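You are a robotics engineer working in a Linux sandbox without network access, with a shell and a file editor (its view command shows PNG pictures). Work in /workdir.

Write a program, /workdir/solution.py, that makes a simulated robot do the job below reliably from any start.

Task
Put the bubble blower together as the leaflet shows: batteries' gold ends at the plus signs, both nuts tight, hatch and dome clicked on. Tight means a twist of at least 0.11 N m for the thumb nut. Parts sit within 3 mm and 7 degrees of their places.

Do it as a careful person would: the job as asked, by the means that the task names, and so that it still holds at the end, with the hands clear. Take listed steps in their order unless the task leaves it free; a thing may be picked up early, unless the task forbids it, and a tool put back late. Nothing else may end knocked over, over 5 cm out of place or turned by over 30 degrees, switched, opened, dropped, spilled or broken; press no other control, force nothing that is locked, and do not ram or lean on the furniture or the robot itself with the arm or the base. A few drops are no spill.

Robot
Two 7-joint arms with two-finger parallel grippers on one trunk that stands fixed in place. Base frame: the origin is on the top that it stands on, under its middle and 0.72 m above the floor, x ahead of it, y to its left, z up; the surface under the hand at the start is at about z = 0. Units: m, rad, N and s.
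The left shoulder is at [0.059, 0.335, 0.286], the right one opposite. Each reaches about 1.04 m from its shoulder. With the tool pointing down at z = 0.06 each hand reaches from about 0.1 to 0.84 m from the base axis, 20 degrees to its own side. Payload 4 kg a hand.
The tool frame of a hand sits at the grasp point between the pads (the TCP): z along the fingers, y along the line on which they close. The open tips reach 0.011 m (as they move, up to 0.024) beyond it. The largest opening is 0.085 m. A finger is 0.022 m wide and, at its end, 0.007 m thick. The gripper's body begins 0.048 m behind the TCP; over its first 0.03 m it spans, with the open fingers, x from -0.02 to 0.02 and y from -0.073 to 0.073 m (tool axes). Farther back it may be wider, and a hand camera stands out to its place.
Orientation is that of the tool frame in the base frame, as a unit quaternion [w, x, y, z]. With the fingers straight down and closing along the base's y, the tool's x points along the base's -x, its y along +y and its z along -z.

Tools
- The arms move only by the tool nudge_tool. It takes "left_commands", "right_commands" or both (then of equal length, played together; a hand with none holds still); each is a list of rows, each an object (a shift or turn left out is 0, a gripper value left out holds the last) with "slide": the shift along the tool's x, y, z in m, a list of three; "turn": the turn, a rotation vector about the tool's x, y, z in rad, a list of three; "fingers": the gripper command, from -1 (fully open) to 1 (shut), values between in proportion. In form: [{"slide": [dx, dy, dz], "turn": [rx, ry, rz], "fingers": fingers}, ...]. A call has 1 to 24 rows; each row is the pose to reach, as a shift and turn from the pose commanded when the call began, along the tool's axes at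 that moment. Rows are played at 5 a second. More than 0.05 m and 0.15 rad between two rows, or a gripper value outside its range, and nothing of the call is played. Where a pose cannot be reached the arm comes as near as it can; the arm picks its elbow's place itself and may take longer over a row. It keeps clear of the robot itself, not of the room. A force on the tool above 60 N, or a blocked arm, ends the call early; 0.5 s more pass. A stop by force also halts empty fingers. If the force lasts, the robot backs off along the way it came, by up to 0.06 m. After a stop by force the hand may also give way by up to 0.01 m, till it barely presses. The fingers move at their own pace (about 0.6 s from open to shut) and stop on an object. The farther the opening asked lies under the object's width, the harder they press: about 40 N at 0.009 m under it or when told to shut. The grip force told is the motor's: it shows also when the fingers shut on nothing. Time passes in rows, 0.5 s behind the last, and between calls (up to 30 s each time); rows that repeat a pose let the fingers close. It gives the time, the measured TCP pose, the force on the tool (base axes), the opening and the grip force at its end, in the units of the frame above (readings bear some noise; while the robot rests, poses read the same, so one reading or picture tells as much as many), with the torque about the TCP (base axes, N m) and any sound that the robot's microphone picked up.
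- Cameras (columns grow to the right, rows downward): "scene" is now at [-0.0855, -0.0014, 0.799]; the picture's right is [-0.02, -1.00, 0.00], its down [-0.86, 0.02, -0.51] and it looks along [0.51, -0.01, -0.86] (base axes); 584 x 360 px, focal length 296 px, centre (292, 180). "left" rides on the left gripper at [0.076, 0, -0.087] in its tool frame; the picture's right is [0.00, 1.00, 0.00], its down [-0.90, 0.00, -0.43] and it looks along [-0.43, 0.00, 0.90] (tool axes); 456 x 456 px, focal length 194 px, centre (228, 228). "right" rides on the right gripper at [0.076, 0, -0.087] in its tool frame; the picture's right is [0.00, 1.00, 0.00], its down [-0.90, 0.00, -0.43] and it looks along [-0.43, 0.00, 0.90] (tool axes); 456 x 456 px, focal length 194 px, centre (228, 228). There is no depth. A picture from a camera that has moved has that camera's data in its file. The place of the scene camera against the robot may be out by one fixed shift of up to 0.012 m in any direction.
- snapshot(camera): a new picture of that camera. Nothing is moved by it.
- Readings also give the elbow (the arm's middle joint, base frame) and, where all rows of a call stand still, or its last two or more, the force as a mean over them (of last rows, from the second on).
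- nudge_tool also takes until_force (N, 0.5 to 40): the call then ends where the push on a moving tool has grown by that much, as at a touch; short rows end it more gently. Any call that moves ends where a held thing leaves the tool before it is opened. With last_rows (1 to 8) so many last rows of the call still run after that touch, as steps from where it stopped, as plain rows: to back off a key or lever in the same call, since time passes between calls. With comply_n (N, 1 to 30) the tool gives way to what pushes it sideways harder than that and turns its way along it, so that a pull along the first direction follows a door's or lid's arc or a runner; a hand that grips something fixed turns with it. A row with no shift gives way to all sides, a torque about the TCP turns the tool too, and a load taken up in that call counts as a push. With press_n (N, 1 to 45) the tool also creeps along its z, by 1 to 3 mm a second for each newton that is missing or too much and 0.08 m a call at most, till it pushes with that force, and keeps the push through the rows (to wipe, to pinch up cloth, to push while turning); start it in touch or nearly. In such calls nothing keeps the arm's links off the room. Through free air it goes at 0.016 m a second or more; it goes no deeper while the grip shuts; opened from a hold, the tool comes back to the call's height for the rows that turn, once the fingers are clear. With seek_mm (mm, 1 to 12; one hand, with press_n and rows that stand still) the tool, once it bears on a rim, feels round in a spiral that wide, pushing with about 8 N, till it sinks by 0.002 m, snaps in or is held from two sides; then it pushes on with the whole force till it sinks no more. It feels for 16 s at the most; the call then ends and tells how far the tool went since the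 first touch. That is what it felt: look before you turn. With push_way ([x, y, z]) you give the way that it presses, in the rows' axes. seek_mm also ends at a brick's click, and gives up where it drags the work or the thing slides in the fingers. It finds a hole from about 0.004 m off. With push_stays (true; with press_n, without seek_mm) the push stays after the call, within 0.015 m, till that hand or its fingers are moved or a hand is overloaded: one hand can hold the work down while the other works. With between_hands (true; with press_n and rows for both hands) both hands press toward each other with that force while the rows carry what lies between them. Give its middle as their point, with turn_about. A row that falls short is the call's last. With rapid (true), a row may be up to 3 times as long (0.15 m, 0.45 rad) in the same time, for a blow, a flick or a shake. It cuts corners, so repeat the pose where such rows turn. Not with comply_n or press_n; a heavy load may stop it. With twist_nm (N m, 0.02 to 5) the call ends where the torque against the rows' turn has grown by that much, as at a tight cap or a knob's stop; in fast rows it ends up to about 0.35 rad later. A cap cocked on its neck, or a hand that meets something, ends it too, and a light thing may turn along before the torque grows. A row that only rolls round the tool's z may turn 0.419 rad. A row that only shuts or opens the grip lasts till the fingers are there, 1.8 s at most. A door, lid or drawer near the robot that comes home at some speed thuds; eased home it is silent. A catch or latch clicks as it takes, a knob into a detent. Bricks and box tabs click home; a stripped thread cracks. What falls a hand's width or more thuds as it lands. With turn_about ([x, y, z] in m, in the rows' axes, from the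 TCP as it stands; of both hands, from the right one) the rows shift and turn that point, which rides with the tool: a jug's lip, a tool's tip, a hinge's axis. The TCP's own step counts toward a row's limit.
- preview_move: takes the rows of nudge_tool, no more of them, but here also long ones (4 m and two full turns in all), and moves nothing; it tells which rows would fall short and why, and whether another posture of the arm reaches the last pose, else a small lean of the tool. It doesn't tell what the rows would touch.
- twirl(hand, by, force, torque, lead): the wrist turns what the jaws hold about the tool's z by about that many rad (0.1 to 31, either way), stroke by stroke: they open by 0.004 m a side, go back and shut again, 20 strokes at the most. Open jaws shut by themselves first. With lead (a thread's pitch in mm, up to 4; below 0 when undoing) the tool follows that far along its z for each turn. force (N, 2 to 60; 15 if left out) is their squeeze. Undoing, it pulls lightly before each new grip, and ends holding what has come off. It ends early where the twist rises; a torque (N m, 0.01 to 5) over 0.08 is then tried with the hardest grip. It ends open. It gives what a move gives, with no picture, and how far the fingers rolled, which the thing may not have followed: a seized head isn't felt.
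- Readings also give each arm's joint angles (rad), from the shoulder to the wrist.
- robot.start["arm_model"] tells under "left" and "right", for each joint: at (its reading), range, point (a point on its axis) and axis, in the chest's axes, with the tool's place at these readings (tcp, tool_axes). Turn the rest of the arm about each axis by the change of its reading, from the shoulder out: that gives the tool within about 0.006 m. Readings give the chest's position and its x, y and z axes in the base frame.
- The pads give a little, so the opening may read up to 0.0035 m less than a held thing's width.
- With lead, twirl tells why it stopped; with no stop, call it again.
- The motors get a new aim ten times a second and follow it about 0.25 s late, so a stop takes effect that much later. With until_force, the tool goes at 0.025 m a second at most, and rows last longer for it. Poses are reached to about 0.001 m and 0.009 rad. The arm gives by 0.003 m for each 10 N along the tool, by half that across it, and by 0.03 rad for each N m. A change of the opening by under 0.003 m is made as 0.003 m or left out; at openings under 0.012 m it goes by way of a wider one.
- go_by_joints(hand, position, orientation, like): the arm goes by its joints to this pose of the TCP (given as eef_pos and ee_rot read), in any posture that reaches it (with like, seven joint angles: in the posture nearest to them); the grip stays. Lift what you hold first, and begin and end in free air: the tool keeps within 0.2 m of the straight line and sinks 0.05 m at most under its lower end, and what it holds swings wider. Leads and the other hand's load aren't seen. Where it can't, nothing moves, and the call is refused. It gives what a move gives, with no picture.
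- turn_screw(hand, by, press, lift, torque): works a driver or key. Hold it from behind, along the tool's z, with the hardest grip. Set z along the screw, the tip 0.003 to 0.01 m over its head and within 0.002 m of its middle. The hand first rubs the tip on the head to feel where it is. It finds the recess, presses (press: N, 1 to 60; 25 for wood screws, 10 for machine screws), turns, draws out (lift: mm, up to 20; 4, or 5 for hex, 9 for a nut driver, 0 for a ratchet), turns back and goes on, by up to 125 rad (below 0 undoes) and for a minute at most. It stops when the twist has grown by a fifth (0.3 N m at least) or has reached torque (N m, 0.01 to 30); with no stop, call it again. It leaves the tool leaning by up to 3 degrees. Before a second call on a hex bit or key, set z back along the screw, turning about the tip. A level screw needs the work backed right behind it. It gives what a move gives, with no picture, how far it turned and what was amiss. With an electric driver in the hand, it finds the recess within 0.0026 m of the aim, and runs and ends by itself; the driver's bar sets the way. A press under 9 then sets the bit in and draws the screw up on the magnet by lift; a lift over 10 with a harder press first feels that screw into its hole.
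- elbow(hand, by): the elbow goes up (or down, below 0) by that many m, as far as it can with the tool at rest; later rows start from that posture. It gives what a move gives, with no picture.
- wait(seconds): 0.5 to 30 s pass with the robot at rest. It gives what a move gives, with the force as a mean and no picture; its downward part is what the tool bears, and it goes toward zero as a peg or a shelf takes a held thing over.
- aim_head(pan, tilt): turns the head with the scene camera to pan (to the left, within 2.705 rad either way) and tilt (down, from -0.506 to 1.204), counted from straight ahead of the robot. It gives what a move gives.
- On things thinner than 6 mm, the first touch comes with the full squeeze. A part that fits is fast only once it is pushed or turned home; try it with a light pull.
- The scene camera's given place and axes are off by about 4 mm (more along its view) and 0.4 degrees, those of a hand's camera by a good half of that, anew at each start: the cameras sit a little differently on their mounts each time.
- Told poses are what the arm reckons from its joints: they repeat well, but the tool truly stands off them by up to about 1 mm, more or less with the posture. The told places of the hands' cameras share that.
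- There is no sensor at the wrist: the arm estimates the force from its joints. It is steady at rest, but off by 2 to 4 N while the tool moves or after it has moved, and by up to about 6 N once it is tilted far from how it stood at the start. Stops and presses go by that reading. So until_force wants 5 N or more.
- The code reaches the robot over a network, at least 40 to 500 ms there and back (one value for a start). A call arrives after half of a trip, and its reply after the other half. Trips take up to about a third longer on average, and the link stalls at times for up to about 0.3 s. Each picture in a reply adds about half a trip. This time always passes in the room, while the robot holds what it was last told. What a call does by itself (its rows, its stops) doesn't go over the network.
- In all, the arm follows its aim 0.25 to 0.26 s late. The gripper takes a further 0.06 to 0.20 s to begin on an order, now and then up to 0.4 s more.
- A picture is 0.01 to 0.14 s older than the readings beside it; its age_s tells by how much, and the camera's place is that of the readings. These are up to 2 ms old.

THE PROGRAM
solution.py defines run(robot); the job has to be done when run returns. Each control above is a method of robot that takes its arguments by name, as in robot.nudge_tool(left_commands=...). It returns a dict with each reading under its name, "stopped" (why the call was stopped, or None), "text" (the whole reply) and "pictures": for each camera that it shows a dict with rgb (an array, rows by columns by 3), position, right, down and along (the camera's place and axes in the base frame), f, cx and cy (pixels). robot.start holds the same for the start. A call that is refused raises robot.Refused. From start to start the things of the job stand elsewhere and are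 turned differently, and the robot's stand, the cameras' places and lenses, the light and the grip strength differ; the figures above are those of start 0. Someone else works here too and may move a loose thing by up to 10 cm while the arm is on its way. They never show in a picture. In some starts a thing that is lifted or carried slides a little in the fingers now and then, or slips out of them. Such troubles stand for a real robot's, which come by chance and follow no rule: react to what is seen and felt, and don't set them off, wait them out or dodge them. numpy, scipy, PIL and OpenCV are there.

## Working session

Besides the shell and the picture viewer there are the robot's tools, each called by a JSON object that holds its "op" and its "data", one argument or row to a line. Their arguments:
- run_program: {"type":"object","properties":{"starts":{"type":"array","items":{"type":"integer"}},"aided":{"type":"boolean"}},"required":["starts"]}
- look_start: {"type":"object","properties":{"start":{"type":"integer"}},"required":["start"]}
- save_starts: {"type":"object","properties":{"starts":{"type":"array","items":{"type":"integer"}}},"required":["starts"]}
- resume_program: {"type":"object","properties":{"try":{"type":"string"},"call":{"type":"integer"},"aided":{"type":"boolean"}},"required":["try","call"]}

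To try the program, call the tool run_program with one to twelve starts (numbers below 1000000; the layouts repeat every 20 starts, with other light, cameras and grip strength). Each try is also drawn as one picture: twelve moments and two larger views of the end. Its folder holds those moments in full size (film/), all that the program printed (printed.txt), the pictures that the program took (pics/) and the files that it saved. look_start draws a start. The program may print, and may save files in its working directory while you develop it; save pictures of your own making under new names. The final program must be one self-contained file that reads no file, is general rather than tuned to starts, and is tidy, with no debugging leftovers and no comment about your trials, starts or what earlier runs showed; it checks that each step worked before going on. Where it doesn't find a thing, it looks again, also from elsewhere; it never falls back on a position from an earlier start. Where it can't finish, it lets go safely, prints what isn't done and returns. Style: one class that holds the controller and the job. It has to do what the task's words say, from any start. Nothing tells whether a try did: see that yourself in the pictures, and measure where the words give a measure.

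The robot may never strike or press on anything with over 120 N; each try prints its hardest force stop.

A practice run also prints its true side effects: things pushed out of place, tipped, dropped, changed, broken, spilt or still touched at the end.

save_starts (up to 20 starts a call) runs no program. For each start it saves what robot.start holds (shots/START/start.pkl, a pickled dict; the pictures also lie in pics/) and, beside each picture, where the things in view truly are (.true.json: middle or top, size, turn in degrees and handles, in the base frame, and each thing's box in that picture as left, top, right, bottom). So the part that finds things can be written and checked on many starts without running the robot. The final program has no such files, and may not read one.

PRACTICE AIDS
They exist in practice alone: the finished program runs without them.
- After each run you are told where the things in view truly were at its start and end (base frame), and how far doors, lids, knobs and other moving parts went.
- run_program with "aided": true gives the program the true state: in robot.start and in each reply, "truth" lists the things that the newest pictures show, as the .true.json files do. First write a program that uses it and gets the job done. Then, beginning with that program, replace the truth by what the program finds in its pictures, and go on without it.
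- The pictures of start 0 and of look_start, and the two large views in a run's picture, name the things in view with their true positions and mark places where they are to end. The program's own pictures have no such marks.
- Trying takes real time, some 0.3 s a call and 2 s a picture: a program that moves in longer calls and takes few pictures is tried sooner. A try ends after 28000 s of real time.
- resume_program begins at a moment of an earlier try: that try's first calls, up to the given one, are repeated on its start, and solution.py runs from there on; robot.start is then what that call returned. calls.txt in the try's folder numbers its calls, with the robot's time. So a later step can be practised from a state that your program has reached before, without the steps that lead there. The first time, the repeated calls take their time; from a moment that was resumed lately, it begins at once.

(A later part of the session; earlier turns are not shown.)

```bash
cd /workdir; cat dev/job.py | sed -n 1,420p
```

```text
# ---------------------------------------------------------------- the job

SWEEP = [(0.52, -0.07, 0), (0.68, -0.07, 15), (0.84, -0.05, 32), (0.84, 0.12, 38), (0.67, 0.13, 22), (0.52, 0.15, 8),
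         (0.36, 0.15, 0), (0.19, 0.15, -15), (0.19, -0.07, -22), (0.36, -0.07, -10)]
TURNS = np.array([0, 30, -30, 60, -60, 90, -90, 135, -135, 180]) * DEG
APPROACHES = [(14 * MM, 1.5 * MM, 0), (7 * MM, 1.5 * MM, 1.5), (4 * MM, 0.2 * MM, 5), (3 * MM, -1 * MM, 12)]  # gap, room, cost
THREAD_PITCH = 0.8
LOBE, STROKE = 60 * DEG, 120 * DEG
SNUG, TIGHT, JUST_TIGHT = 0.08, 0.14, 0.12
MOST_TRIES = 24


def middle_of(thing):
    return apply(thing.pose, thing.mesh.middle)


def poised(mesh, pose, way):
    """The pose of the tool, on its way to hold a thing, with the open fingers just above it."""
    grasp = pose @ way.hold
    return lifted(grasp, apply(pose, mesh.corners)[:, 2].max() + 8 * MM - lowest(grasp, way.width + way.gap))


def overlap(one, other):
    """Whether two things claim the same room."""
    depths = [box_distance(a.mesh.box[None], apply(inverse(a.pose), [middle_of(b)])) for a, b in ((one, other), (other, one))]
    return min(depths) < 2 * MM


class Assembler:
    """Finds the parts of the bubble blower and puts them together as the leaflet shows.

    A thing has a mesh, a pose and the leaflet's step that it fulfils (None while it is loose). The body's step
    is the last one that is sealed inside it.
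    """

    def __init__(self, robot):
        self.robot = robot
        chest = frame(robot.start["chest axes"], robot.start["chest position"])
        self.arms = {hand: read_arm(robot.start["arm_model"][hand], chest) for hand in HANDS}
        self.shapes = catalogue()
        self.body = Bag(mesh=self.shapes["body"], pose=np.eye(4), step=-1)
        self.things, self.leads, self.shunned = [], [], []
        self.hand, self.load, self.heard = None, None, ""
        self.tools, self.mounts, self.trusted = {}, {}, set()
        self.offsets = {hand: (told_pose(robot.start["pictures"][hand]) @ inverse(EYE))[:3, 3] - robot.start[hand + "_eef_pos"]
                        for hand in HANDS}
        self.note(robot.start)

    # ------------------------------------------------------------ moving

    def note(self, reply):
        """Takes in a reply's readings, and notices a load that has slipped out."""
        self.state = reply
        self.heard += str(reply.get("heard") or "")
        for hand in HANDS:
            w, x, y, z = reply[hand + "_ee_rot"]
            axes = Rotation.from_quat([x, y, z, w]).as_matrix().T
            self.tools[hand] = frame(axes, reply[hand + "_eef_pos"] + self.offsets[hand])
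        self.carry()
        if self.load and (self.width < 2 * MM or "left the tool" in str(reply["stopped"])):
            self.log("SLIP", self.load.thing.mesh.name, self.say(self.load.thing.pose))  # dev
            self.lose(self.load.thing)
            self.load = None

    def carry(self):
        if self.load:
            self.load.thing.pose = self.tool @ self.load.pose

    @property
    def tool(self):
        return self.tools[self.hand]

    @property
    def width(self):
        return self.state[self.hand + "_width"]

    def joints(self, hand):
        return np.array(self.state[hand + "_joint angles"])

    def play(self, poses, width=None, **options):
        """Plays poses of the working hand as rows. Tells whether all of them ran and the load, if any, is still held."""
        load = self.load
        fingers = {} if width is None else {"fingers": float(np.clip(1 - 2 * width / WIDEST, -1, 1))}
        for batch in np.array_split(poses, math.ceil(len(poses) / 24)):
            steps = [step_of(inverse(self.tool) @ pose).tolist() for pose in batch]
            rows = [{"slide": step[:3], "turn": step[3:], **fingers} for step in steps]
            self.note(self.robot.nudge_tool(**{self.hand + "_commands": rows}, **options))
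            if self.state["stopped"] or self.load is not load:
                self.log("stopped", self.state["stopped"])  # dev
                return False
        return True

    def glide(self, target, step=0.02, **options):
        return self.play(line(self.tool, target, step), **options)

    def set_fingers(self, width):
        self.play([self.tool], width)

    def obstacles(self, hand, without=None):
        """Points on the things, the mat's rim and the leaflet, and on widened hulls of the trunk and the other arm."""
        skipped = (without, self.load and self.load.thing)
        clouds = [apply(thing.pose, thing.mesh.cloud) for thing in self.things
                  if not any(thing is other for other in skipped)]
        clouds += [tube(np.zeros(3), np.array([0, 0, 0.08]), 0.06), tube(np.zeros(3), np.array([0, 0, 0.8]), 0.045)]
        for name, arm in self.arms.items():
            tool, points, _ = forward(arm, self.joints(name))
            chain = [points[0] * [1, 1, 0], points[1]]
            if name != hand:
                chain += [points[3], points[5], tool[:3, 3]] if name != self.hand else [points[1] + [0, 0, 0.4]]
            clouds += [tube(a, b, 0.07) for a, b in zip(chain, chain[1:])]
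        return np.vstack(clouds + [RIM_POINTS, LEAFLET_POINTS])

    def room_at(self, tool, width, points):
        """The clearance of the working hand and of what it holds."""
        room = min(clearance(tool, width, points), self.foot_at(tool, width) - 2 * MAT_TOP)
        if self.load:
            local = apply(inverse(tool @ self.load.pose), points)
            room = min(room, box_distance(self.load.thing.mesh.box[None], local))
        return room

    def foot_at(self, tool, width):
        """The height of the lowest point of the working hand or of what it holds."""
        foot = lowest(tool, width)
        return min(foot, apply(tool @ self.load.pose, self.load.thing.mesh.corners)[:, 2].min()) if self.load else foot

    def runs(self, poses):
        """Whether the working arm can follow these poses from where it stands."""
        arm, joints = self.arms[self.hand], self.joints(self.hand)
        needed = min(0.03, slack(arm, joints) - 0.02)
        for pose in poses:
            joints, reached = follow(arm, joints, pose)
            if not reached or slack(arm, joints) < needed:
                return False
        return True

    def route(self, target, width):
        """Legs up, across and down that keep the hand and its load clear of everything, or None."""
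        points, start = self.obstacles(self.hand), self.tool
        if clearance(target, width, points) < 3 * MM:
            return None
        widths = {round(self.width, 3), round(width, 3)}
        step = 0.03 if self.load else 0.048
        long_way = -1 if swing_and_roll(start, target)[1] > 0 else 1
        centre = np.array([0.4, 0.4 * self.arms[self.hand].points[0, 1]])
        for detour, level in itertools.product((False, True), (0.044, 0.052, 0.062, 0.075, 0.1, 0.15)):
            first, last = [raised(pose, max(0, level - self.foot_at(pose, width))) for pose in (start, target)]
            ends = [first.copy(), last.copy()]
            for pose in ends if detour else []:
                pose[:3, 3] = *centre, max(first[2, 3], last[2, 3])
            for laps in (0, long_way):
                across = line(*ends, step, laps)
                if detour:
                    across = line(first, ends[0], step) + across + line(ends[1], last, step)
                probes = [pose for a, b in zip([first] + across, across) for pose in line(a, b, 0.016)]
                legs = [line(start, first, 0.02) if first[2, 3] > start[2, 3] + 2 * MM else [], across,
                        line(last, target, 0.02) if last[2, 3] > target[2, 3] + 2 * MM else []]
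                if self.runs(sum(legs, [])) and all(self.room_at(pose, opening, points) > 7 * MM
                                                    for pose in probes for opening in widths):
                    return legs
        return None

    def straighten(self):
        """Brings a drifted elbow back up. An empty arm that has swung over goes by its joints, high above the table."""
        hand = self.hand
        with contextlib.suppress(self.robot.Refused):
            self.note(self.robot.elbow(hand=hand, by=0.3))
            swung = abs(self.joints(hand)[2]) > 1.4 or self.joints(hand)[5] < 0
            if swung and not self.load and self.glide(raised(self.tool, 0.36 - self.tool[2, 3]), 0.045):
                self.log("untwist", self.joints(hand).round(2))  # dev
                self.note(self.robot.go_by_joints(hand=hand, position=self.state[hand + "_eef_pos"],
                                                  orientation=self.state[hand + "_ee_rot"],
                                                  like=posture(self.arms[hand], self.tool)[0].tolist()))

    def travel(self, targets, width=None):
        """Takes the working hand to the first of these poses that has a route, setting its fingers on the way.
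        Tells whether it got there."""
        load, joints = self.load, self.joints(self.hand)
        targets = list(itertools.islice(targets, 3))
        drifted = abs(joints[2]) > 0.6 and abs(joints[1]) > 0.2 or joints[5] < 0
        for afresh, target in itertools.product((True,) if drifted else (False, True), targets):
            if afresh and target is targets[0]:
                self.log("elbow", joints.round(2), drifted)  # dev
                self.straighten()
            legs = self.load is load and self.route(target, self.width if width is None else width)
            if legs:
                break
        else:
            self.log("no route", [self.say(target) for target in targets])  # dev
            return False
        up, across, down = legs
        if up and not self.play(up):
            return False
        if self.load and len(across) > 2:
            across = line(self.tool, across[0], 0.016) + across[1:-1] + line(across[-2], across[-1], 0.016)
        if self.play(across + (across[-1:] + down if down else []), width):
            miss = step_of(inverse(self.tool) @ target)
            self.log("MISS", miss.round(3), self.joints(self.hand)) if np.linalg.norm(miss[:3]) > 5 * MM or np.linalg.norm(miss[3:]) > 2 * DEG else None  # dev
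            return np.linalg.norm(miss[:3]) < 5 * MM and np.linalg.norm(miss[3:]) < 2 * DEG
        return False

    def park(self):
        side = np.sign(self.arms[self.hand].points[0, 1])
        spots = [shift(0.48, 0.55 * side, 0.36) @ upright(side * yaw * DEG) for yaw in (40, 80, 120)]
        if not any(self.travel(spots[k:], WIDEST) for k in range(3)):
            raise RuntimeError(f"the {self.hand} hand cannot get out of the way")

    def use(self, hand):
        """Makes this the working hand, with the other one out of the way."""
        if hand != self.hand:
            self.hand = HANDS[1 - HANDS.index(hand)]
            self.park()
            self.straighten()
            self.hand = hand

    # ------------------------------------------------------------ looking

    def look(self):
        """A view from the working hand. The camera's told place gives the tool's pose more finely than the readings
        do, so these are offset to agree with it."""
        reply = self.robot.snapshot(camera=self.hand)
        view = make_view(reply["pictures"][self.hand], self.mounts.get(self.hand, np.eye(4)))
        view.tool = view.told @ inverse(EYE)
        self.log("offset", (self.offsets[self.hand] * 1e3).round(1), ((view.tool - self.tool)[:3, 3] * 1e3).round(1))  # dev
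        self.offsets[self.hand] += 0.4 * (view.tool - self.tool)[:3, 3]
        self.tools[self.hand] = view.tool
        view.screens = [(gripper_mesh(self.width), view.tool), (FIXTURES, np.eye(4))]
        self.carry()
        self.seen(view, reply)  # dev
        return view

    def look_from(self, targets):
        """A list with the view from the first of these poses that the hand gets to; empty if there is none."""
        return [self.look()] if self.travel(targets, None if self.load else WIDEST) else []

    def aims(self, place, point):
        """Poses of the tool that put its camera at a place, with a point in the free part of the picture."""
        points = self.obstacles(self.hand)
        for turn, tilt in sorted(itertools.product(TURNS, np.array([0, 15, -15, 30, 45]) * DEG),
                                 key=lambda option: abs(option[0]) + 3 * abs(option[1])):
            pose = upright(yaw_of(self.tool @ DOWN) + turn, tilt)
            pose = shift(*(place - apply(pose, EYE[:3, 3]))) @ pose
            right, down, along = apply(inverse(pose @ EYE), point)
            if abs(right) < 0.75 * along and -0.85 * along < down < 0 and self.strain(self.hand, pose, WIDEST, points, 0.01):
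                yield pose

    def circle(self, point, count=4, height=0.165):
        """Views of a point from several sides, the first from well round from where the camera is."""
        views, camera = [], apply(self.tool, EYE[:3, 3])
        for x, y in ring(0.08, 4, phase=math.atan2(*(camera - point)[1::-1]) + 135 * DEG):
            if len(views) < count:
                views += self.look_from(self.aims(point + [x, y, height], point))
        return views

    def tours(self):
        """Sets of views in which to search: the whole bench from above, then each part of it from all sides."""
        yield sum((self.look_from([viewpoint(np.array([x, y, 0.0]), 0.27, 0, tilt * DEG)]) for x, y, tilt in SWEEP), [])
        if self.things:
            yield self.circle(middle_of(self.body))
        for x, y in itertools.product((0.2, 0.42, 0.64, 0.84), (-0.08, 0.2)):
            yield self.circle(np.array([x, y, 0.02]), height=0.2)

    def around(self, point, radius, without=None):
        """The things near a ball, which may hide what is in it or stand behind that."""
        return [(thing.mesh, thing.pose) for thing in self.things if thing is not without
                and np.linalg.norm((middle_of(thing) - point)[:2]) < radius + thing.mesh.radius + 0.03]

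    def others(self, thing):
        return self.around(middle_of(thing), thing.mesh.radius, thing)

    # ------------------------------------------------------------ keeping track of the body

    def place_body(self, pose):
        moved, self.body.pose = pose @ inverse(self.body.pose), pose
        for thing in self.things:
            if thing.step is not None and thing is not self.body:
                thing.pose = moved @ thing.pose

    def refit_body(self, views, sigmas=spread(3, 1, 0.2, 1.5), rounds=COARSE, moved=np.eye(4)):
        pose, share = fit(views, self.body.mesh, moved @ self.body.pose, sigmas, self.others(self.body), rounds)
        self.show("body", views, self.body.mesh, pose, self.others(self.body), share, self.say(inverse(self.body.pose) @ pose))  # dev
        if share > 0.55:
            self.place_body(pose)
        return share > 0.55

    def find_body(self, tours):
        """Finds the body in the first set of views that shows it, and gives that set."""
        for views in tours:
            for view in views:
                explain(view, [(thing.mesh, thing.pose) for thing in self.things if thing.step is None])
            find = max(locate_shell(views, self.body.mesh, [MAT_TOP]), key=lambda find: find.share, default=None)
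            self.log("find body", find and (self.say(find.pose), round(find.share, 2)))  # dev
            if find and find.share > 0.5:
                self.place_body(rested(find.mesh, find.pose))
                return views
        raise RuntimeError("the body is nowhere to be seen")

    def refind_body(self, views):
        self.find_body(itertools.chain([views], map(self.circle, [middle_of(self.body)]), self.tours()))

    def calibrate(self):
        """Looks at the body from several sides to find how the working hand's camera sits on its mount."""
        body, arm = self.body, self.arms[self.hand]
        for needed in (0.64, 0.6, 0.55):
            views, point = [], middle_of(body)
            outward = math.atan2(*(point - arm.points[0])[1::-1])
            for turn, tilt, aside in ((30, 20, 0.07), (45, 15, -0.07), (185, -5, 0.07), (200, -12, -0.07)):
                target = viewpoint(point, 0.2, outward + np.sign(arm.points[0, 1]) * turn * DEG, tilt * DEG)
                target = shift(*(0.05 * target[:3, 0] * [-1, -1, 0])) @ target @ shift(y=aside)
                for _ in range(6):
                    if posture(arm, target)[1] < 0.1:
                        target = shift(*(0.025 * unit((arm.points[0] - point) * [1, 1, 0]))) @ target
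                views += self.look_from([target])
            views += self.circle(point, 4 - len(views))
            pose, mount, share = fit_mount(views, body.mesh, raised(body.pose, MAT_TOP - body.pose[2, 3]), self.others(body))
            self.log("mount", self.hand, len(views), self.say(mount), round(share, 2))  # dev
            self.show("cal", views, body.mesh, pose, self.others(body))  # dev
            if len(views) > 1 and share > needed:
                self.mounts[self.hand] = mount
                self.trusted.add(self.hand)
                return self.place_body(pose)
            self.refind_body(views)
        raise RuntimeError("the body does not show clearly")

    # ------------------------------------------------------------ keeping track of the parts

    def steps_left(self):
        done = [thing.step for thing in self.things]
        return [step for step in range(self.body.step + 1, len(LEAFLET)) if step not in done]

    def loose(self, name):
        return [thing for thing in self.things if thing.mesh.name == name and thing.step is None]

    def missing(self):
        """The kinds of which more are needed than are known."""
        names = [LEAFLET[step][0] for step in self.steps_left()]
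        return [name for name in self.shapes if names.count(name) > len(self.loose(name))]

    def lose(self, thing):
        """Forgets a thing, but for a lead to where it was."""
        self.things = [other for other in self.things if other is not thing]
        self.leads.append(np.r_[middle_of(thing)[:2], 0.012 + 0.3 * thing.mesh.radius])

    def sits(self, thing, step, slop=2.6 * MM):
        """Whether a thing is in the place of one of the leaflet's steps."""
        (name, place), mesh = LEAFLET[step], thing.mesh
        offset = righted(mesh, inverse(self.body.pose @ place) @ thing.pose)
        twist = wrap(yaw_of(offset), 2 * math.pi / mesh.seats) if mesh.seats < 3 else 0
        return (name == mesh.name and np.linalg.norm(apply(offset, mesh.middle) - mesh.middle) < slop
                and max(tilt_of(offset), abs(twist)) < 5.5 * DEG)

    def file(self, thing, pose):
        """Notes a thing's measured pose, and the step that it fulfils by lying there."""
        thing.pose = pose
        thing.step = next((step for step in range(COVER_STEP + 1) if self.sits(thing, step)), None)
        if thing.step is None:
            thing.pose = rested(thing.mesh, pose)

    def confirm(self, thing, views):
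        """Measures a thing anew if the views show its place well. Loses it if it is not there."""
        mesh, others = thing.mesh, self.others(thing)
        views = best_views(views, middle_of(thing), min(mesh.radius, 0.04), 3, 0.6)
        if len(views) > 1 and paint_share(views, mesh, thing.pose, others)[0] > 400:
            pose, share = fit(views, mesh, thing.pose, spread(1.5, 1.5, 2, 5), others, COARSE if thing.step is None else FINE)
            self.show("confirm", views, mesh, pose, others, share, paint_share(views, mesh, pose, others)[1], self.say(inverse(thing.pose) @ pose))  # dev
            if share > 0.48 and paint_share(views, mesh, pose, others)[1] > 0.25:
                self.file(thing, pose)
            else:
                self.log("NOT CONFIRMED", mesh.name)  # dev
                self.lose(thing)

    def discover(self, views, names):
        """Looks in the views for things of these kinds, lying in any way."""
        known = [] if names == ["cover"] else [(thing.mesh, thing.pose) for thing in self.things]
        relief, finds = relief_of(known), []
        for view in views:
            explain(view, known)
        for mesh in map(self.shapes.get, names):
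            if mesh.name == "cover":
                finds += locate_shell(views, mesh, (MAT_TOP, 0.02, 0.04))
            else:
                for spot in likely_spots(views, mesh, relief, 5):
                    finds += locate(views, mesh, spot, relief, self.around(spot, mesh.radius))
        for find in sorted(finds, key=lambda find: -find.score):
            taken = any(overlap(find, thing) for thing in self.things if max(thing.mesh.radius, find.mesh.radius) < 0.1)
            if find.share > 0.52 and find.score > 25 and find.mesh.name in self.missing() and not taken:
                self.file(find, find.pose)
                self.things.append(find)
                self.found(find, finds, views)  # dev

    def take_stock(self, views):
        """Checks the known things against the views, and looks in them for those that are missing."""
        if not views:
            return
        if "cover" in self.missing():
            self.discover(views, ["cover"])
        body = self.body
        near = best_views(views, middle_of(body), 0.04, 3, 0.6)
        if paint_share(near, body.mesh, body.pose, self.others(body))[0] > 12000 and not self.refit_body(near):
            self.refind_body(views)
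        for thing in self.things:
            if thing is not body and (thing.step is None or thing.step < COVER_STEP):
                self.confirm(thing, views)
        for grey in (False, True):
            names = [name for name in self.missing() if name != "cover" and is_grey(self.shapes[name].paints[0]) == grey]
            if names:
                self.discover(views, names)
        if not self.missing():
            self.leads = []

    def seek(self):
        """Looks for the missing things where they were last known, and then everywhere."""
        leads, self.leads = self.leads, []
        self.glide(raised(self.tool, max(0, 0.07 - lowest(self.tool, self.width))))
        for views in itertools.chain(map(self.circle, leads), self.tours()):
            self.take_stock(views)
            if not self.missing():
                return
        name = LEAFLET[self.steps_left()[0]][0]
```

```bash
cd /workdir; sed -n 420,850p dev/job.py
```

```text
        name = LEAFLET[self.steps_left()[0]][0]
        if not self.loose(name):
            raise RuntimeError(f"the {name} is nowhere to be seen")

    # ------------------------------------------------------------ choosing grips

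    def reach(self, hand, tool):
        """How awkward a pose of the hand is for the arm, and its last joint's angle. None if it is out of reach."""
        joints, free = posture(self.arms[hand], tool)
        if free > 0.08 and posture(self.arms[hand], raised(tool, 0.07))[1] > 0.04:
            return Bag(cost=0.12 / free + 2.0 * (hand != self.hand), roll=joints[6])
        return None

    def strain(self, hand, tool, width, points, needed):
        """Like reach, but nearness to the points counts too. None if there is less room than needed."""
        room = clearance(tool, width, points)
        reach = room >= needed and self.reach(hand, tool)
        return Bag(cost=reach.cost + 4 / (1 + room / MM), roll=reach.roll) if reach else None

    def pick(self, way, mesh, pose, hand, points, reach):
        """A way of holding a thing, with the opening and the cost for a hand to take it so. None if there is no room."""
        tool = pose @ way.hold
        failed = any(np.abs(tool - other).max() < 0.1 and np.abs(tool - other)[:3, 3].max() < 4 * MM for other in self.shunned)
        if (failed or not above_ground(tool, way.width) or clearance(way.hold, way.width + 2 * MM, mesh.cloud) < 0
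                or clearance(tool, way.width, points) < -0.5 * MM):
            return None
        for gap, needed, extra in APPROACHES:
            room = min(clearance(lifted(tool, by), way.width + gap, points) for by in (0, 0.012))
            if room >= needed and all(clearance(inverse(pose) @ lifted(tool, by), way.width + gap, mesh.cloud) > 0.5 * MM
                                      for by in (0.005, 0.012, 0.02)):
                cost = way.cost + reach.cost + extra + 4 / (1 + room / MM) + 0.2 * abs(reach.roll - self.joints(hand)[6])
                return Bag(**{**vars(way), "hand": hand, "gap": gap, "roll": reach.roll, "cost": cost, "goal": None})
        return None

    def direct(self, thing, pose, place, hand, tilt):
        """The cheapest way for a hand to take the thing from a pose straight into its place, or None."""
        best, mesh, points, ends = None, thing.mesh, self.obstacles(hand, thing), {}
        ways = [(way, self.reach(hand, pose @ way.hold)) for way in holds(mesh, tilt)]
        picks = [self.pick(way, mesh, pose, hand, points, reach) for way, reach in ways if reach]
        for pick in sorted(filter(None, picks), key=lambda pick: pick.cost):
            for turn in range(mesh.seats):
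                if best and pick.cost + 0.3 > best.cost:
                    return best
                goal = place @ spin(z=2 * math.pi * turn / mesh.seats)
                tool = raised(self.body.pose @ goal @ pick.hold, mesh.path[-1, 2])
                key = (tool[:3] / [0.01, 0.01, 0.01, MM]).round().astype(int).tobytes(), pick.width
                if key not in ends:
                    ends[key] = self.strain(hand, tool, pick.width + 4 * MM, points, 0.4 * MM)
                if ends[key]:
                    outward = tool[:3, 0] @ unit(tool[:3, 3] - middle_of(self.body))
                    cost = pick.cost + ends[key].cost + 0.3 * abs(ends[key].roll - pick.roll) + 0.3 * (1 + outward)
                    if not best or cost < best.cost:
                        best = Bag(**{**vars(pick), "cost": cost, "goal": goal})
        return best

    def indirect(self, thing, pose, grips=pinches):
        """The cheapest way to pick the thing up from a pose in order to set it down better, or None."""
        best, points = None, {hand: self.obstacles(hand, thing) for hand in HANDS}
        for group, hand in itertools.product(grips(thing.mesh, pose), HANDS):
            if best and group[0].cost + 1 > best.cost:
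                break
            reach = self.reach(hand, pose @ group[0].hold)
            picks = (self.pick(way, thing.mesh, pose, hand, points[hand], reach) for way in (group if reach else []))
            for pick in itertools.islice(filter(None, picks), 4):
                best = pick if not best or pick.cost < best.cost else best
        return best

    def plan(self, thing, place):
        """A way to take the thing: straight to its place if there is one, else to set it down better. Or None."""
        tilts = (0, 12, -12, 24, -24, 36, -36) if thing.mesh.name in ("battery", "cover") else (0,)
        for tilt in tilts if tilt_of(thing.pose) < 4 * DEG else ():
            ways = [self.direct(thing, thing.pose, place, hand, tilt * DEG) for hand in HANDS]
            if any(ways):
                return min(filter(None, ways), key=lambda way: way.cost)
        return self.indirect(thing, thing.pose) or self.indirect(thing, thing.pose, nips)

    def free_spots(self, opening):
        """Poses of the tool that set the held thing down clear of everything, each with the pose in which it stays."""
        thing, hold, points = self.load.thing, inverse(self.load.pose), self.obstacles(self.hand)
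        mesh, here, body = thing.mesh, middle_of(thing)[:2], middle_of(self.body)[:2]
        (lean,), (left,), _ = releases(mesh, hold[:3, :3], hold[None, :3, 3], self.width)
        taken = cKDTree(points[points[:, 2] < 0.07, :2])
        margin = 0.012 if mesh.name == "cover" else 0.045 if left > 0.1 else 0.03
        spots = np.array(list(itertools.product(np.arange(0.22, 0.73, 0.025), np.arange(-0.15, 0.31, 0.025))))
        spots = spots[np.linalg.norm(spots - here, axis=1) > 0.02]
        costs = np.linalg.norm(spots - here, axis=1) + 0.6 * np.linalg.norm(spots - body, axis=1) + 0.15 * ~inside(MAT, spots)
        spots = spots[np.argsort(costs)]
        for spot, turn in itertools.product(spots[taken.query(spots)[0] > margin + 0.4 * mesh.radius], TURNS):
            tool, ground = upright(yaw_of(self.tool @ DOWN) + turn, lean), MAT_TOP * inside(MAT, spot)
            pose = tool @ self.load.pose
            foot = min(lowest(tool, self.width) - 2 * MM, apply(pose, mesh.corners)[:, 2].min())
            tool = shift(*(spot - apply(pose, mesh.middle)[:2]), ground - foot) @ tool
            pose = righted(mesh, settled(mesh, tool @ self.load.pose, ground))
            flat = apply(pose, mesh.corners)[:, :2]
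            if (inside(BENCH, flat, 0.015).all() and taken.query(apply(pose, mesh.cloud)[:, :2])[0].min() > margin
                    and above_ground(tool, self.width) and self.strain(self.hand, tool, opening, points, 5 * MM)):
                yield tool, pose

    def helps(self, thing, pose, place):
        """Whether the thing could go into its place from a pose, or at least be turned more upright."""
        if tilt_of(pose) < 4 * DEG:
            return any(self.direct(thing, pose, place, hand, 0) for hand in HANDS)
        way = self.indirect(thing, pose)
        return way is not None and way.askew < tilt_of(pose) - 10 * DEG

    # ------------------------------------------------------------ taking and putting down

    def lookouts(self, thing, way):
        """Poses from which the thing shows well, with a free way on to above it."""
        grasp, opening, points = thing.pose @ way.hold, way.width + way.gap, self.obstacles(self.hand, thing)
        above = poised(thing.mesh, thing.pose, way)
        needed = min(6 * MM, clearance(above, opening, points) - MM)
        for far in (0.06, 0.03, 0.0):
            lookout = shift(*(far * np.cross(grasp[:3, 1], [0, 0, 1]) + [0, 0, 0.05])) @ grasp
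            if (posture(self.arms[self.hand], lookout)[1] > 0.05
                    and all(clearance(pose, opening, points) > needed for pose in line(above, lookout, 0.008))):
                yield lookout

    def take(self, thing, way):
        """Looks closely at the thing and grips it. Tells whether the hand holds it."""
        mesh, opening, others = thing.mesh, way.width + way.gap, self.others(thing)
        doubt = 1 if way.goal is not None else 3
        if not self.travel(self.lookouts(thing, way), opening):
            self.shunned.append(thing.pose @ way.hold)
            return False
        views = [self.look()]
        pose, share = fit(views, mesh, thing.pose, spread(3, 1, 0.7 * doubt, 5), others, COARSE)
        self.show("look", views, mesh, pose, others, share)  # dev
        if share < 0.48:
            return False
        grasp, above = pose @ way.hold, poised(mesh, pose, way)
        can_lift = self.runs(line(self.tool, grasp) + line(grasp, raised(grasp, 0.06), 0.02))
        if can_lift and self.glide(above, 0.03) and self.glide(grasp, 0.005, until_force=12):
            views.append(self.look())
            pose, share = fit(views, mesh, pose, spread(1, 0.7, 0.5 * doubt, 2), others)
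            self.show("near", views, mesh, pose, others, share)  # dev
            self.set_fingers(0.0)
            view = self.look()
            held = inverse(view.tool) @ pose
            guess = view.tool @ shift(y=-apply(held, way.centre)[1]) @ held
            pose, share = fit([view], mesh, guess, doubt * spread(0.8, 0.1, 0.3, 2), others)
            self.show("held", [view], mesh, pose, others, share)  # dev
            self.log("width", self.width, way.width, self.state[self.hand + "_grasp_force"], "in hand", self.say(inverse(view.tool) @ pose @ way.hold))  # dev
            if abs(self.width - way.width) < 1.5 * MM * doubt and share > 0.45 - 0.05 * doubt:
                thing.pose = pose
                self.load = Bag(thing=thing, pose=inverse(view.tool) @ pose, width=self.width, opening=way.width + 4 * MM)
                return True
            self.set_fingers(opening)
        self.shunned.append(grasp)
        self.glide(above)
        return False

    def check_load(self, view):
        """Measures the held part anew. Tells whether it still sits in the fingers as it was taken."""
        thing = self.load.thing
        pose, share = fit([view], thing.mesh, thing.pose, spread(0.8, 0.1, 0.5, 2), self.others(thing))
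        moved = apart(view, thing.mesh, pose, thing.pose)
        self.show("load", [view], thing.mesh, pose, self.others(thing), share, round(moved, 2))  # dev
        if share < 0.4 or moved > 1.2 or abs(self.width - self.load.width) > 2 * MM:
            self.log("LOAD SHIFTED")  # dev
            return False
        self.load.pose = inverse(view.tool) @ pose
        self.carry()
        return True

    def let_go(self, opening):
        self.load = None
        self.set_fingers(opening)
        self.glide(raised(self.tool, 0.045), 0.012)

    def set_down(self, by, opening):
        """Lowers the held part by this much or until it touches, and lets go of it."""
        thing = self.load.thing
        self.glide(raised(self.tool, -by), 0.002, until_force=6)
        if self.load:
            self.let_go(opening)
            self.lose(thing)

    def put_down(self, place):
        """Sets the held part on a free spot, if possible one from which it can be taken further; else where it is."""
        thing, opening = self.load.thing, min(WIDEST, self.width + 0.018)
        spots = list(itertools.islice(self.free_spots(opening), 20))
        helpful = (spot for spot in spots if self.helps(thing, spot[1], place))
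        for tool, _ in itertools.islice(itertools.chain(helpful, spots), 5):
            self.log("spot", self.say(tool), "->", self.say(_))  # dev
            if self.travel([raised(tool, 0.014)]):
                self.set_down(self.tool[2, 3] - tool[2, 3] + 0.5 * MM, opening)
            if not self.load:
                return
        self.set_down(self.foot_at(self.tool, self.width), self.load.opening)

    # ------------------------------------------------------------ putting in

    def overlook(self, goal):
        """Poses from which the body shows beside the held part."""
        tool = raised(self.body.pose @ goal, max(0.056 - goal[2, 3], 0.024)) @ inverse(self.load.pose)
        ahead = -unit(tool[:3, 0] * [1, 1, 0])
        aside = np.cross(ahead, [0, 0, 1])
        options = [0.03 * ahead, 0 * ahead] if self.load.thing.mesh.name != "cover" else [
            far * ahead + side * aside + [0, 0, 0.03] for far in (0.14, 0.1, 0) for side in (0, 0.12, -0.12)]
        return [shift(*option) @ tool for option in options if posture(self.arms[self.hand], shift(*option) @ tool)[1] > 0.05]

    def approach(self, goal):
        """Brings the held part near its place and measures both. Gives the view from there, or None."""
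        for _ in range(2):
            if not self.load or not self.travel(self.overlook(goal)):
                break
            view = self.look()
            if not self.check_load(view):
                break
            if self.refit_body([view]):
                return view
            self.refind_body([view])
        return None

    def insert(self, goal):
        """Lowers the held part into its place. Tells whether it got as far as it goes without being fastened."""
        def tool_at(point, offset=(0, 0)):
            return self.body.pose @ shift(*offset) @ goal @ shift(*point) @ inverse(self.load.pose)

        mesh, views = self.load.thing.mesh, [self.approach(goal)]
        if not views[0]:
            return False
        hover = mesh.path[0] + [0, 0, 2.5 * MM]
        over = raised(tool_at(hover), self.tool[2, 3] - tool_at(hover)[2, 3])
        if not self.play(line(self.tool, over, 0.03) + [over] + line(over, tool_at(hover), 0.012)):
            return False
        for offset in np.array([(0, 0), (0, 0), (0.6, 0), (-0.6, 0), (0, 0.6), (0, -0.6)]) * MM:
            views.append(self.look())
            if not self.check_load(views[-1]):
                break
            self.refit_body(views, spread(1, 0.5, 0.15, 0.5), FINE)
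            poses = [tool_at(point, offset) for point in mesh.path]
            self.heard = ""
            self.play(poses[:1] * 2 + sum((line(a, b, 0.005) for a, b in zip(poses, poses[1:])), []), until_force=7)
            self.log("insert", offset, "tool", ((inverse(poses[-1]) @ self.tool)[:3, 3] * 1000).round(2), self.state[self.hand + "_contact_force"])  # dev
            if self.load and self.tool[2, 3] - poses[-1][2, 3] < mesh.proud + 2.5 * MM:
                return True
            if not self.load or not self.glide(tool_at(hover), 0.005):
                break
            views = []
        else:
            self.trusted.discard(self.hand)
        return False

    def twirl(self, by, torque):
        """Turns the nut between the fingers. Tells whether its twist rose to the torque."""
        self.note(self.robot.twirl(hand=self.hand, by=by, force=15, torque=torque, lead=math.copysign(THREAD_PITCH, by)))
        self.log("twirl", by, torque, self.extra(), self.state["stopped"], self.say(self.tool))  # dev
        return "rose to the torque" in str(self.state["stopped"])

    def wind_back(self, centre):
        """Rolls the open hand back round a point by whole lobes of the nut, until the wrist has room for a stroke."""
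        arm = self.arms[self.hand]
        back = LOBE * round((self.joints(self.hand)[6] * np.sign(arm.axes[6] @ arm.tool[:3, 2]) + STROKE / 2) / LOBE)
        pose = shift(*centre) @ upright(yaw_of(self.tool @ DOWN))
        self.play([pose @ spin(z=-roll) for roll in np.linspace(0, back, 2 + int(abs(back) / 0.35))])

    def track_body(self):
        """Measures the body anew, which the nut may drag round with it. Gives the angle by which it has turned."""
        view, heading, pivot = self.look(), yaw_of(self.body.pose), shift(*self.tool[:2, 3])
        for turn in np.arange(0, -STROKE, -6 * DEG):
            if self.refit_body([view], spread(3, 0.5, 0.15, 3), moved=pivot @ spin(z=turn) @ inverse(pivot)):
                break
        return abs(wrap(yaw_of(self.body.pose) - heading))

    def run_down(self, place):
        """Turns the held nut stroke by stroke until it is snug. Tells whether it went all the way down the thread."""
        proud = self.load.thing.pose[2, 3] - (self.body.pose @ place)[2, 3]
        self.load, start, turns = None, self.tool[:3, 3], 0.0
        for _ in range(42):
            risen = self.twirl(STROKE, SNUG)
            turns += self.state["fingers rolled"] / (2 * math.pi)
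            sunk = min(turns * THREAD_PITCH * MM, proud)
            self.wind_back(start - [0, 0, sunk])
            dragged = self.track_body() > 15 * DEG
            if (risen or dragged) and sunk > proud - 2.5 * MM:
                return True
            if risen:
                self.twirl(-2 * math.pi * (turns + 0.5), TIGHT)
                break
        return False

    def tighten(self):
        """Tightens the snug nut by short turns, as far as the toy's hold on the mat allows. Tells whether it is tight."""
        torque = TIGHT
        for _ in range(4):
            risen, dragged = self.twirl(0.3, torque), self.track_body() > 4 * DEG
            if risen:
                return True
            if dragged and torque == JUST_TIGHT:
                raise RuntimeError("the toy turns with the nut before it is tight")
            torque = JUST_TIGHT if dragged else torque
        return False

    def click(self):
        """Pushes the held part home and eases off again. Tells whether it snapped in."""
        for push in (20, 30):
            if self.load and "snap" not in self.heard:
                self.glide(raised(self.tool, -0.02), 0.001, until_force=push)
                self.log("click", self.heard, self.state["stopped"], self.say(self.tool), self.state[self.hand + "_contact_force"])  # dev
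                self.glide(raised(self.tool, max(0.0, self.state[self.hand + "_contact_force"][2] - 3) * GIVE), 0.003)
                self.log("eased", self.say(self.tool), self.state[self.hand + "_contact_force"])  # dev
        return "snap" in self.heard

    def install(self, step):
        """One attempt to bring a part nearer to being in its place. What goes wrong leaves the part loose or lost."""
        name, place = LEAFLET[step]
        things = sorted(self.loose(name), key=lambda thing: np.linalg.norm((thing.pose - self.body.pose @ place)[:3, 3]))
        ways = ((thing, self.plan(thing, place)) for thing in things)
        thing, way = next(((thing, way) for thing, way in ways if way), (things[0], None))
        self.log("==", name, way and (way.hand, round(way.cost, 1), "direct" if way.goal is not None else f"PINCH to {way.askew / DEG:.0f}", way.gap, self.say(thing.pose @ way.hold)))  # dev
        if way:
            self.use(way.hand)
            if way.hand not in self.trusted:
                self.calibrate()
        else:
            self.shunned = []
        if not way or not self.take(thing, way):
            return self.lose(thing)
        on_thread = name == "nut" and self.sits(thing, step, thing.mesh.proud + 2 * MM)
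        if not on_thread and (way.goal is None or not self.insert(way.goal)):
            return self.put_down(place) if self.load else None
        opening = self.load.opening
        fast = self.run_down(place) and self.tighten() if name == "nut" else step > COVER_STEP and self.click()
        self.let_go(max(opening, self.width))
        thing.pose, thing.step = self.body.pose @ (place if way.goal is None else way.goal), step
        self.log("placed", name, fast, self.truth(name))  # dev
        if not fast:
            self.verify(thing)

    def verify(self, thing):
        """Looks from two sides whether a part that was let go is in its place."""
        step, views = thing.step, [self.look()] + self.circle(middle_of(thing), 1)
        self.refit_body(views)
        self.confirm(thing, views)
        self.log("verified", thing.mesh.name, thing.step, self.truth(thing.mesh.name))  # dev
        if step > COVER_STEP:
            thing.step = step if thing.mesh.name != "nut" and self.sits(thing, step, 1.2 * MM) else None

    def trigger_offset(self):
        """How far the trigger's end lies to the side of its place, or None if it does not show."""
        mesh, place = self.shapes["trigger"], dict(LEAFLET)["trigger"]
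        point = apply(self.body.pose @ place, TRIGGER_END)
        views = self.look_from(self.aims(point + self.body.pose[:3, :3] @ [0.02, -0.02, 0.16], point))
        if not views or not self.refit_body(views):
            self.refind_body(views)
            return None
        place = self.body.pose @ place
        pose, share = fit(views, mesh, place, spread(2, 1, 3, 5), self.around(point, mesh.radius), COARSE)
        self.show("trigger", views, mesh, pose, self.around(point, mesh.radius), share, apply(inverse(place) @ pose, TRIGGER_END).round(4), self.truth("trigger"))  # dev
        return apply(inverse(place) @ pose, TRIGGER_END)[0] if share > 0.5 else None

    def stroke_trigger(self, offset, depth):
        """Sets the shut fingertips on the trigger's end and draws it sideways by that offset to its place."""
        place = self.body.pose @ dict(LEAFLET)["trigger"] @ shift(*TRIGGER_END) @ shift(x=5 * MM, z=tip_of(0) - depth)
        ends = [place @ upright(yaw) for yaw in (0, math.pi)]
        ends = sorted((end for end in ends if self.reach(self.hand, end)), key=lambda end: abs(self.reach(self.hand, end).roll))
        for end in ends:
            start = shift(*(offset * place[:3, 0])) @ end
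            if self.travel([raised(start, 0.04)], 0.0):
                if self.glide(raised(start, 5 * MM), 0.012) and self.glide(start, 0.002, until_force=10):
                    self.log("stroke", self.state[self.hand + "_contact_force"])  # dev
                    self.glide(end, 0.001)
                self.glide(raised(self.tool, 0.045), 0.012)
                return

    def centre_trigger(self):
        """The trigger swings freely on its pin while the toy is worked on. Brings it back to the middle of its slot."""
        for depth in np.array([1.2, 1.5, 2, 2.5, 3]) * MM:
            offset = self.trigger_offset()
            if offset is not None and abs(offset) < 2 * MM:
                return
            if offset is not None:
                self.stroke_trigger(offset, depth)
        raise RuntimeError("the trigger does not sit straight")

    # ------------------------------------------------------------ the whole job

    def assemble(self):
        tries, reviewed = [0] * len(LEAFLET), False
        while self.steps_left():
            step = self.steps_left()[0]
            name = LEAFLET[step][0]
            self.checkpoint(step)  # dev
            tries[step] += 1
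            if tries[step] > MOST_TRIES:
                raise RuntimeError(f"the {name} does not go into its place")
            if step > COVER_STEP > self.body.step:
                self.body.mesh, self.body.step = self.shapes["closed toy"], COVER_STEP
                self.things = [thing for thing in self.things if thing.step is None or thing is self.body]
            if self.leads or not self.loose(name):
                self.seek()
            elif step == COVER_STEP and not reviewed:
                self.take_stock(self.circle(middle_of(self.body)))
                reviewed = True
            else:
                self.install(step)
                reviewed = False

    def work(self):
        self.use("right")
        views = self.find_body(self.tours())
        self.things.append(self.body)
        self.discover(views, ["cover"])
        self.calibrate()
        for view in views:
            view.camera = view.told @ self.mounts[self.hand]
        self.take_stock(views)
        self.assemble()
        self.centre_trigger()

    def withdraw(self):
        """Lowers whatever the hand still holds until it touches, lets go, and moves the hand clear."""
        if self.load:
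            self.set_down(self.foot_at(self.tool, self.width), self.load.opening)
        self.park()

    def run(self):
        troubles = []
        for stage in (self.work, self.withdraw):
            try:
                stage()
            except Exception as trouble:
                self.trace()  # dev
                troubles.append(str(trouble))
        left = [f"{LEAFLET[step][0]} (step {step + 1})" for step in self.steps_left()]
        print("Not done: " + "; ".join(troubles + left) if troubles else "The bubble blower is put together.")
```

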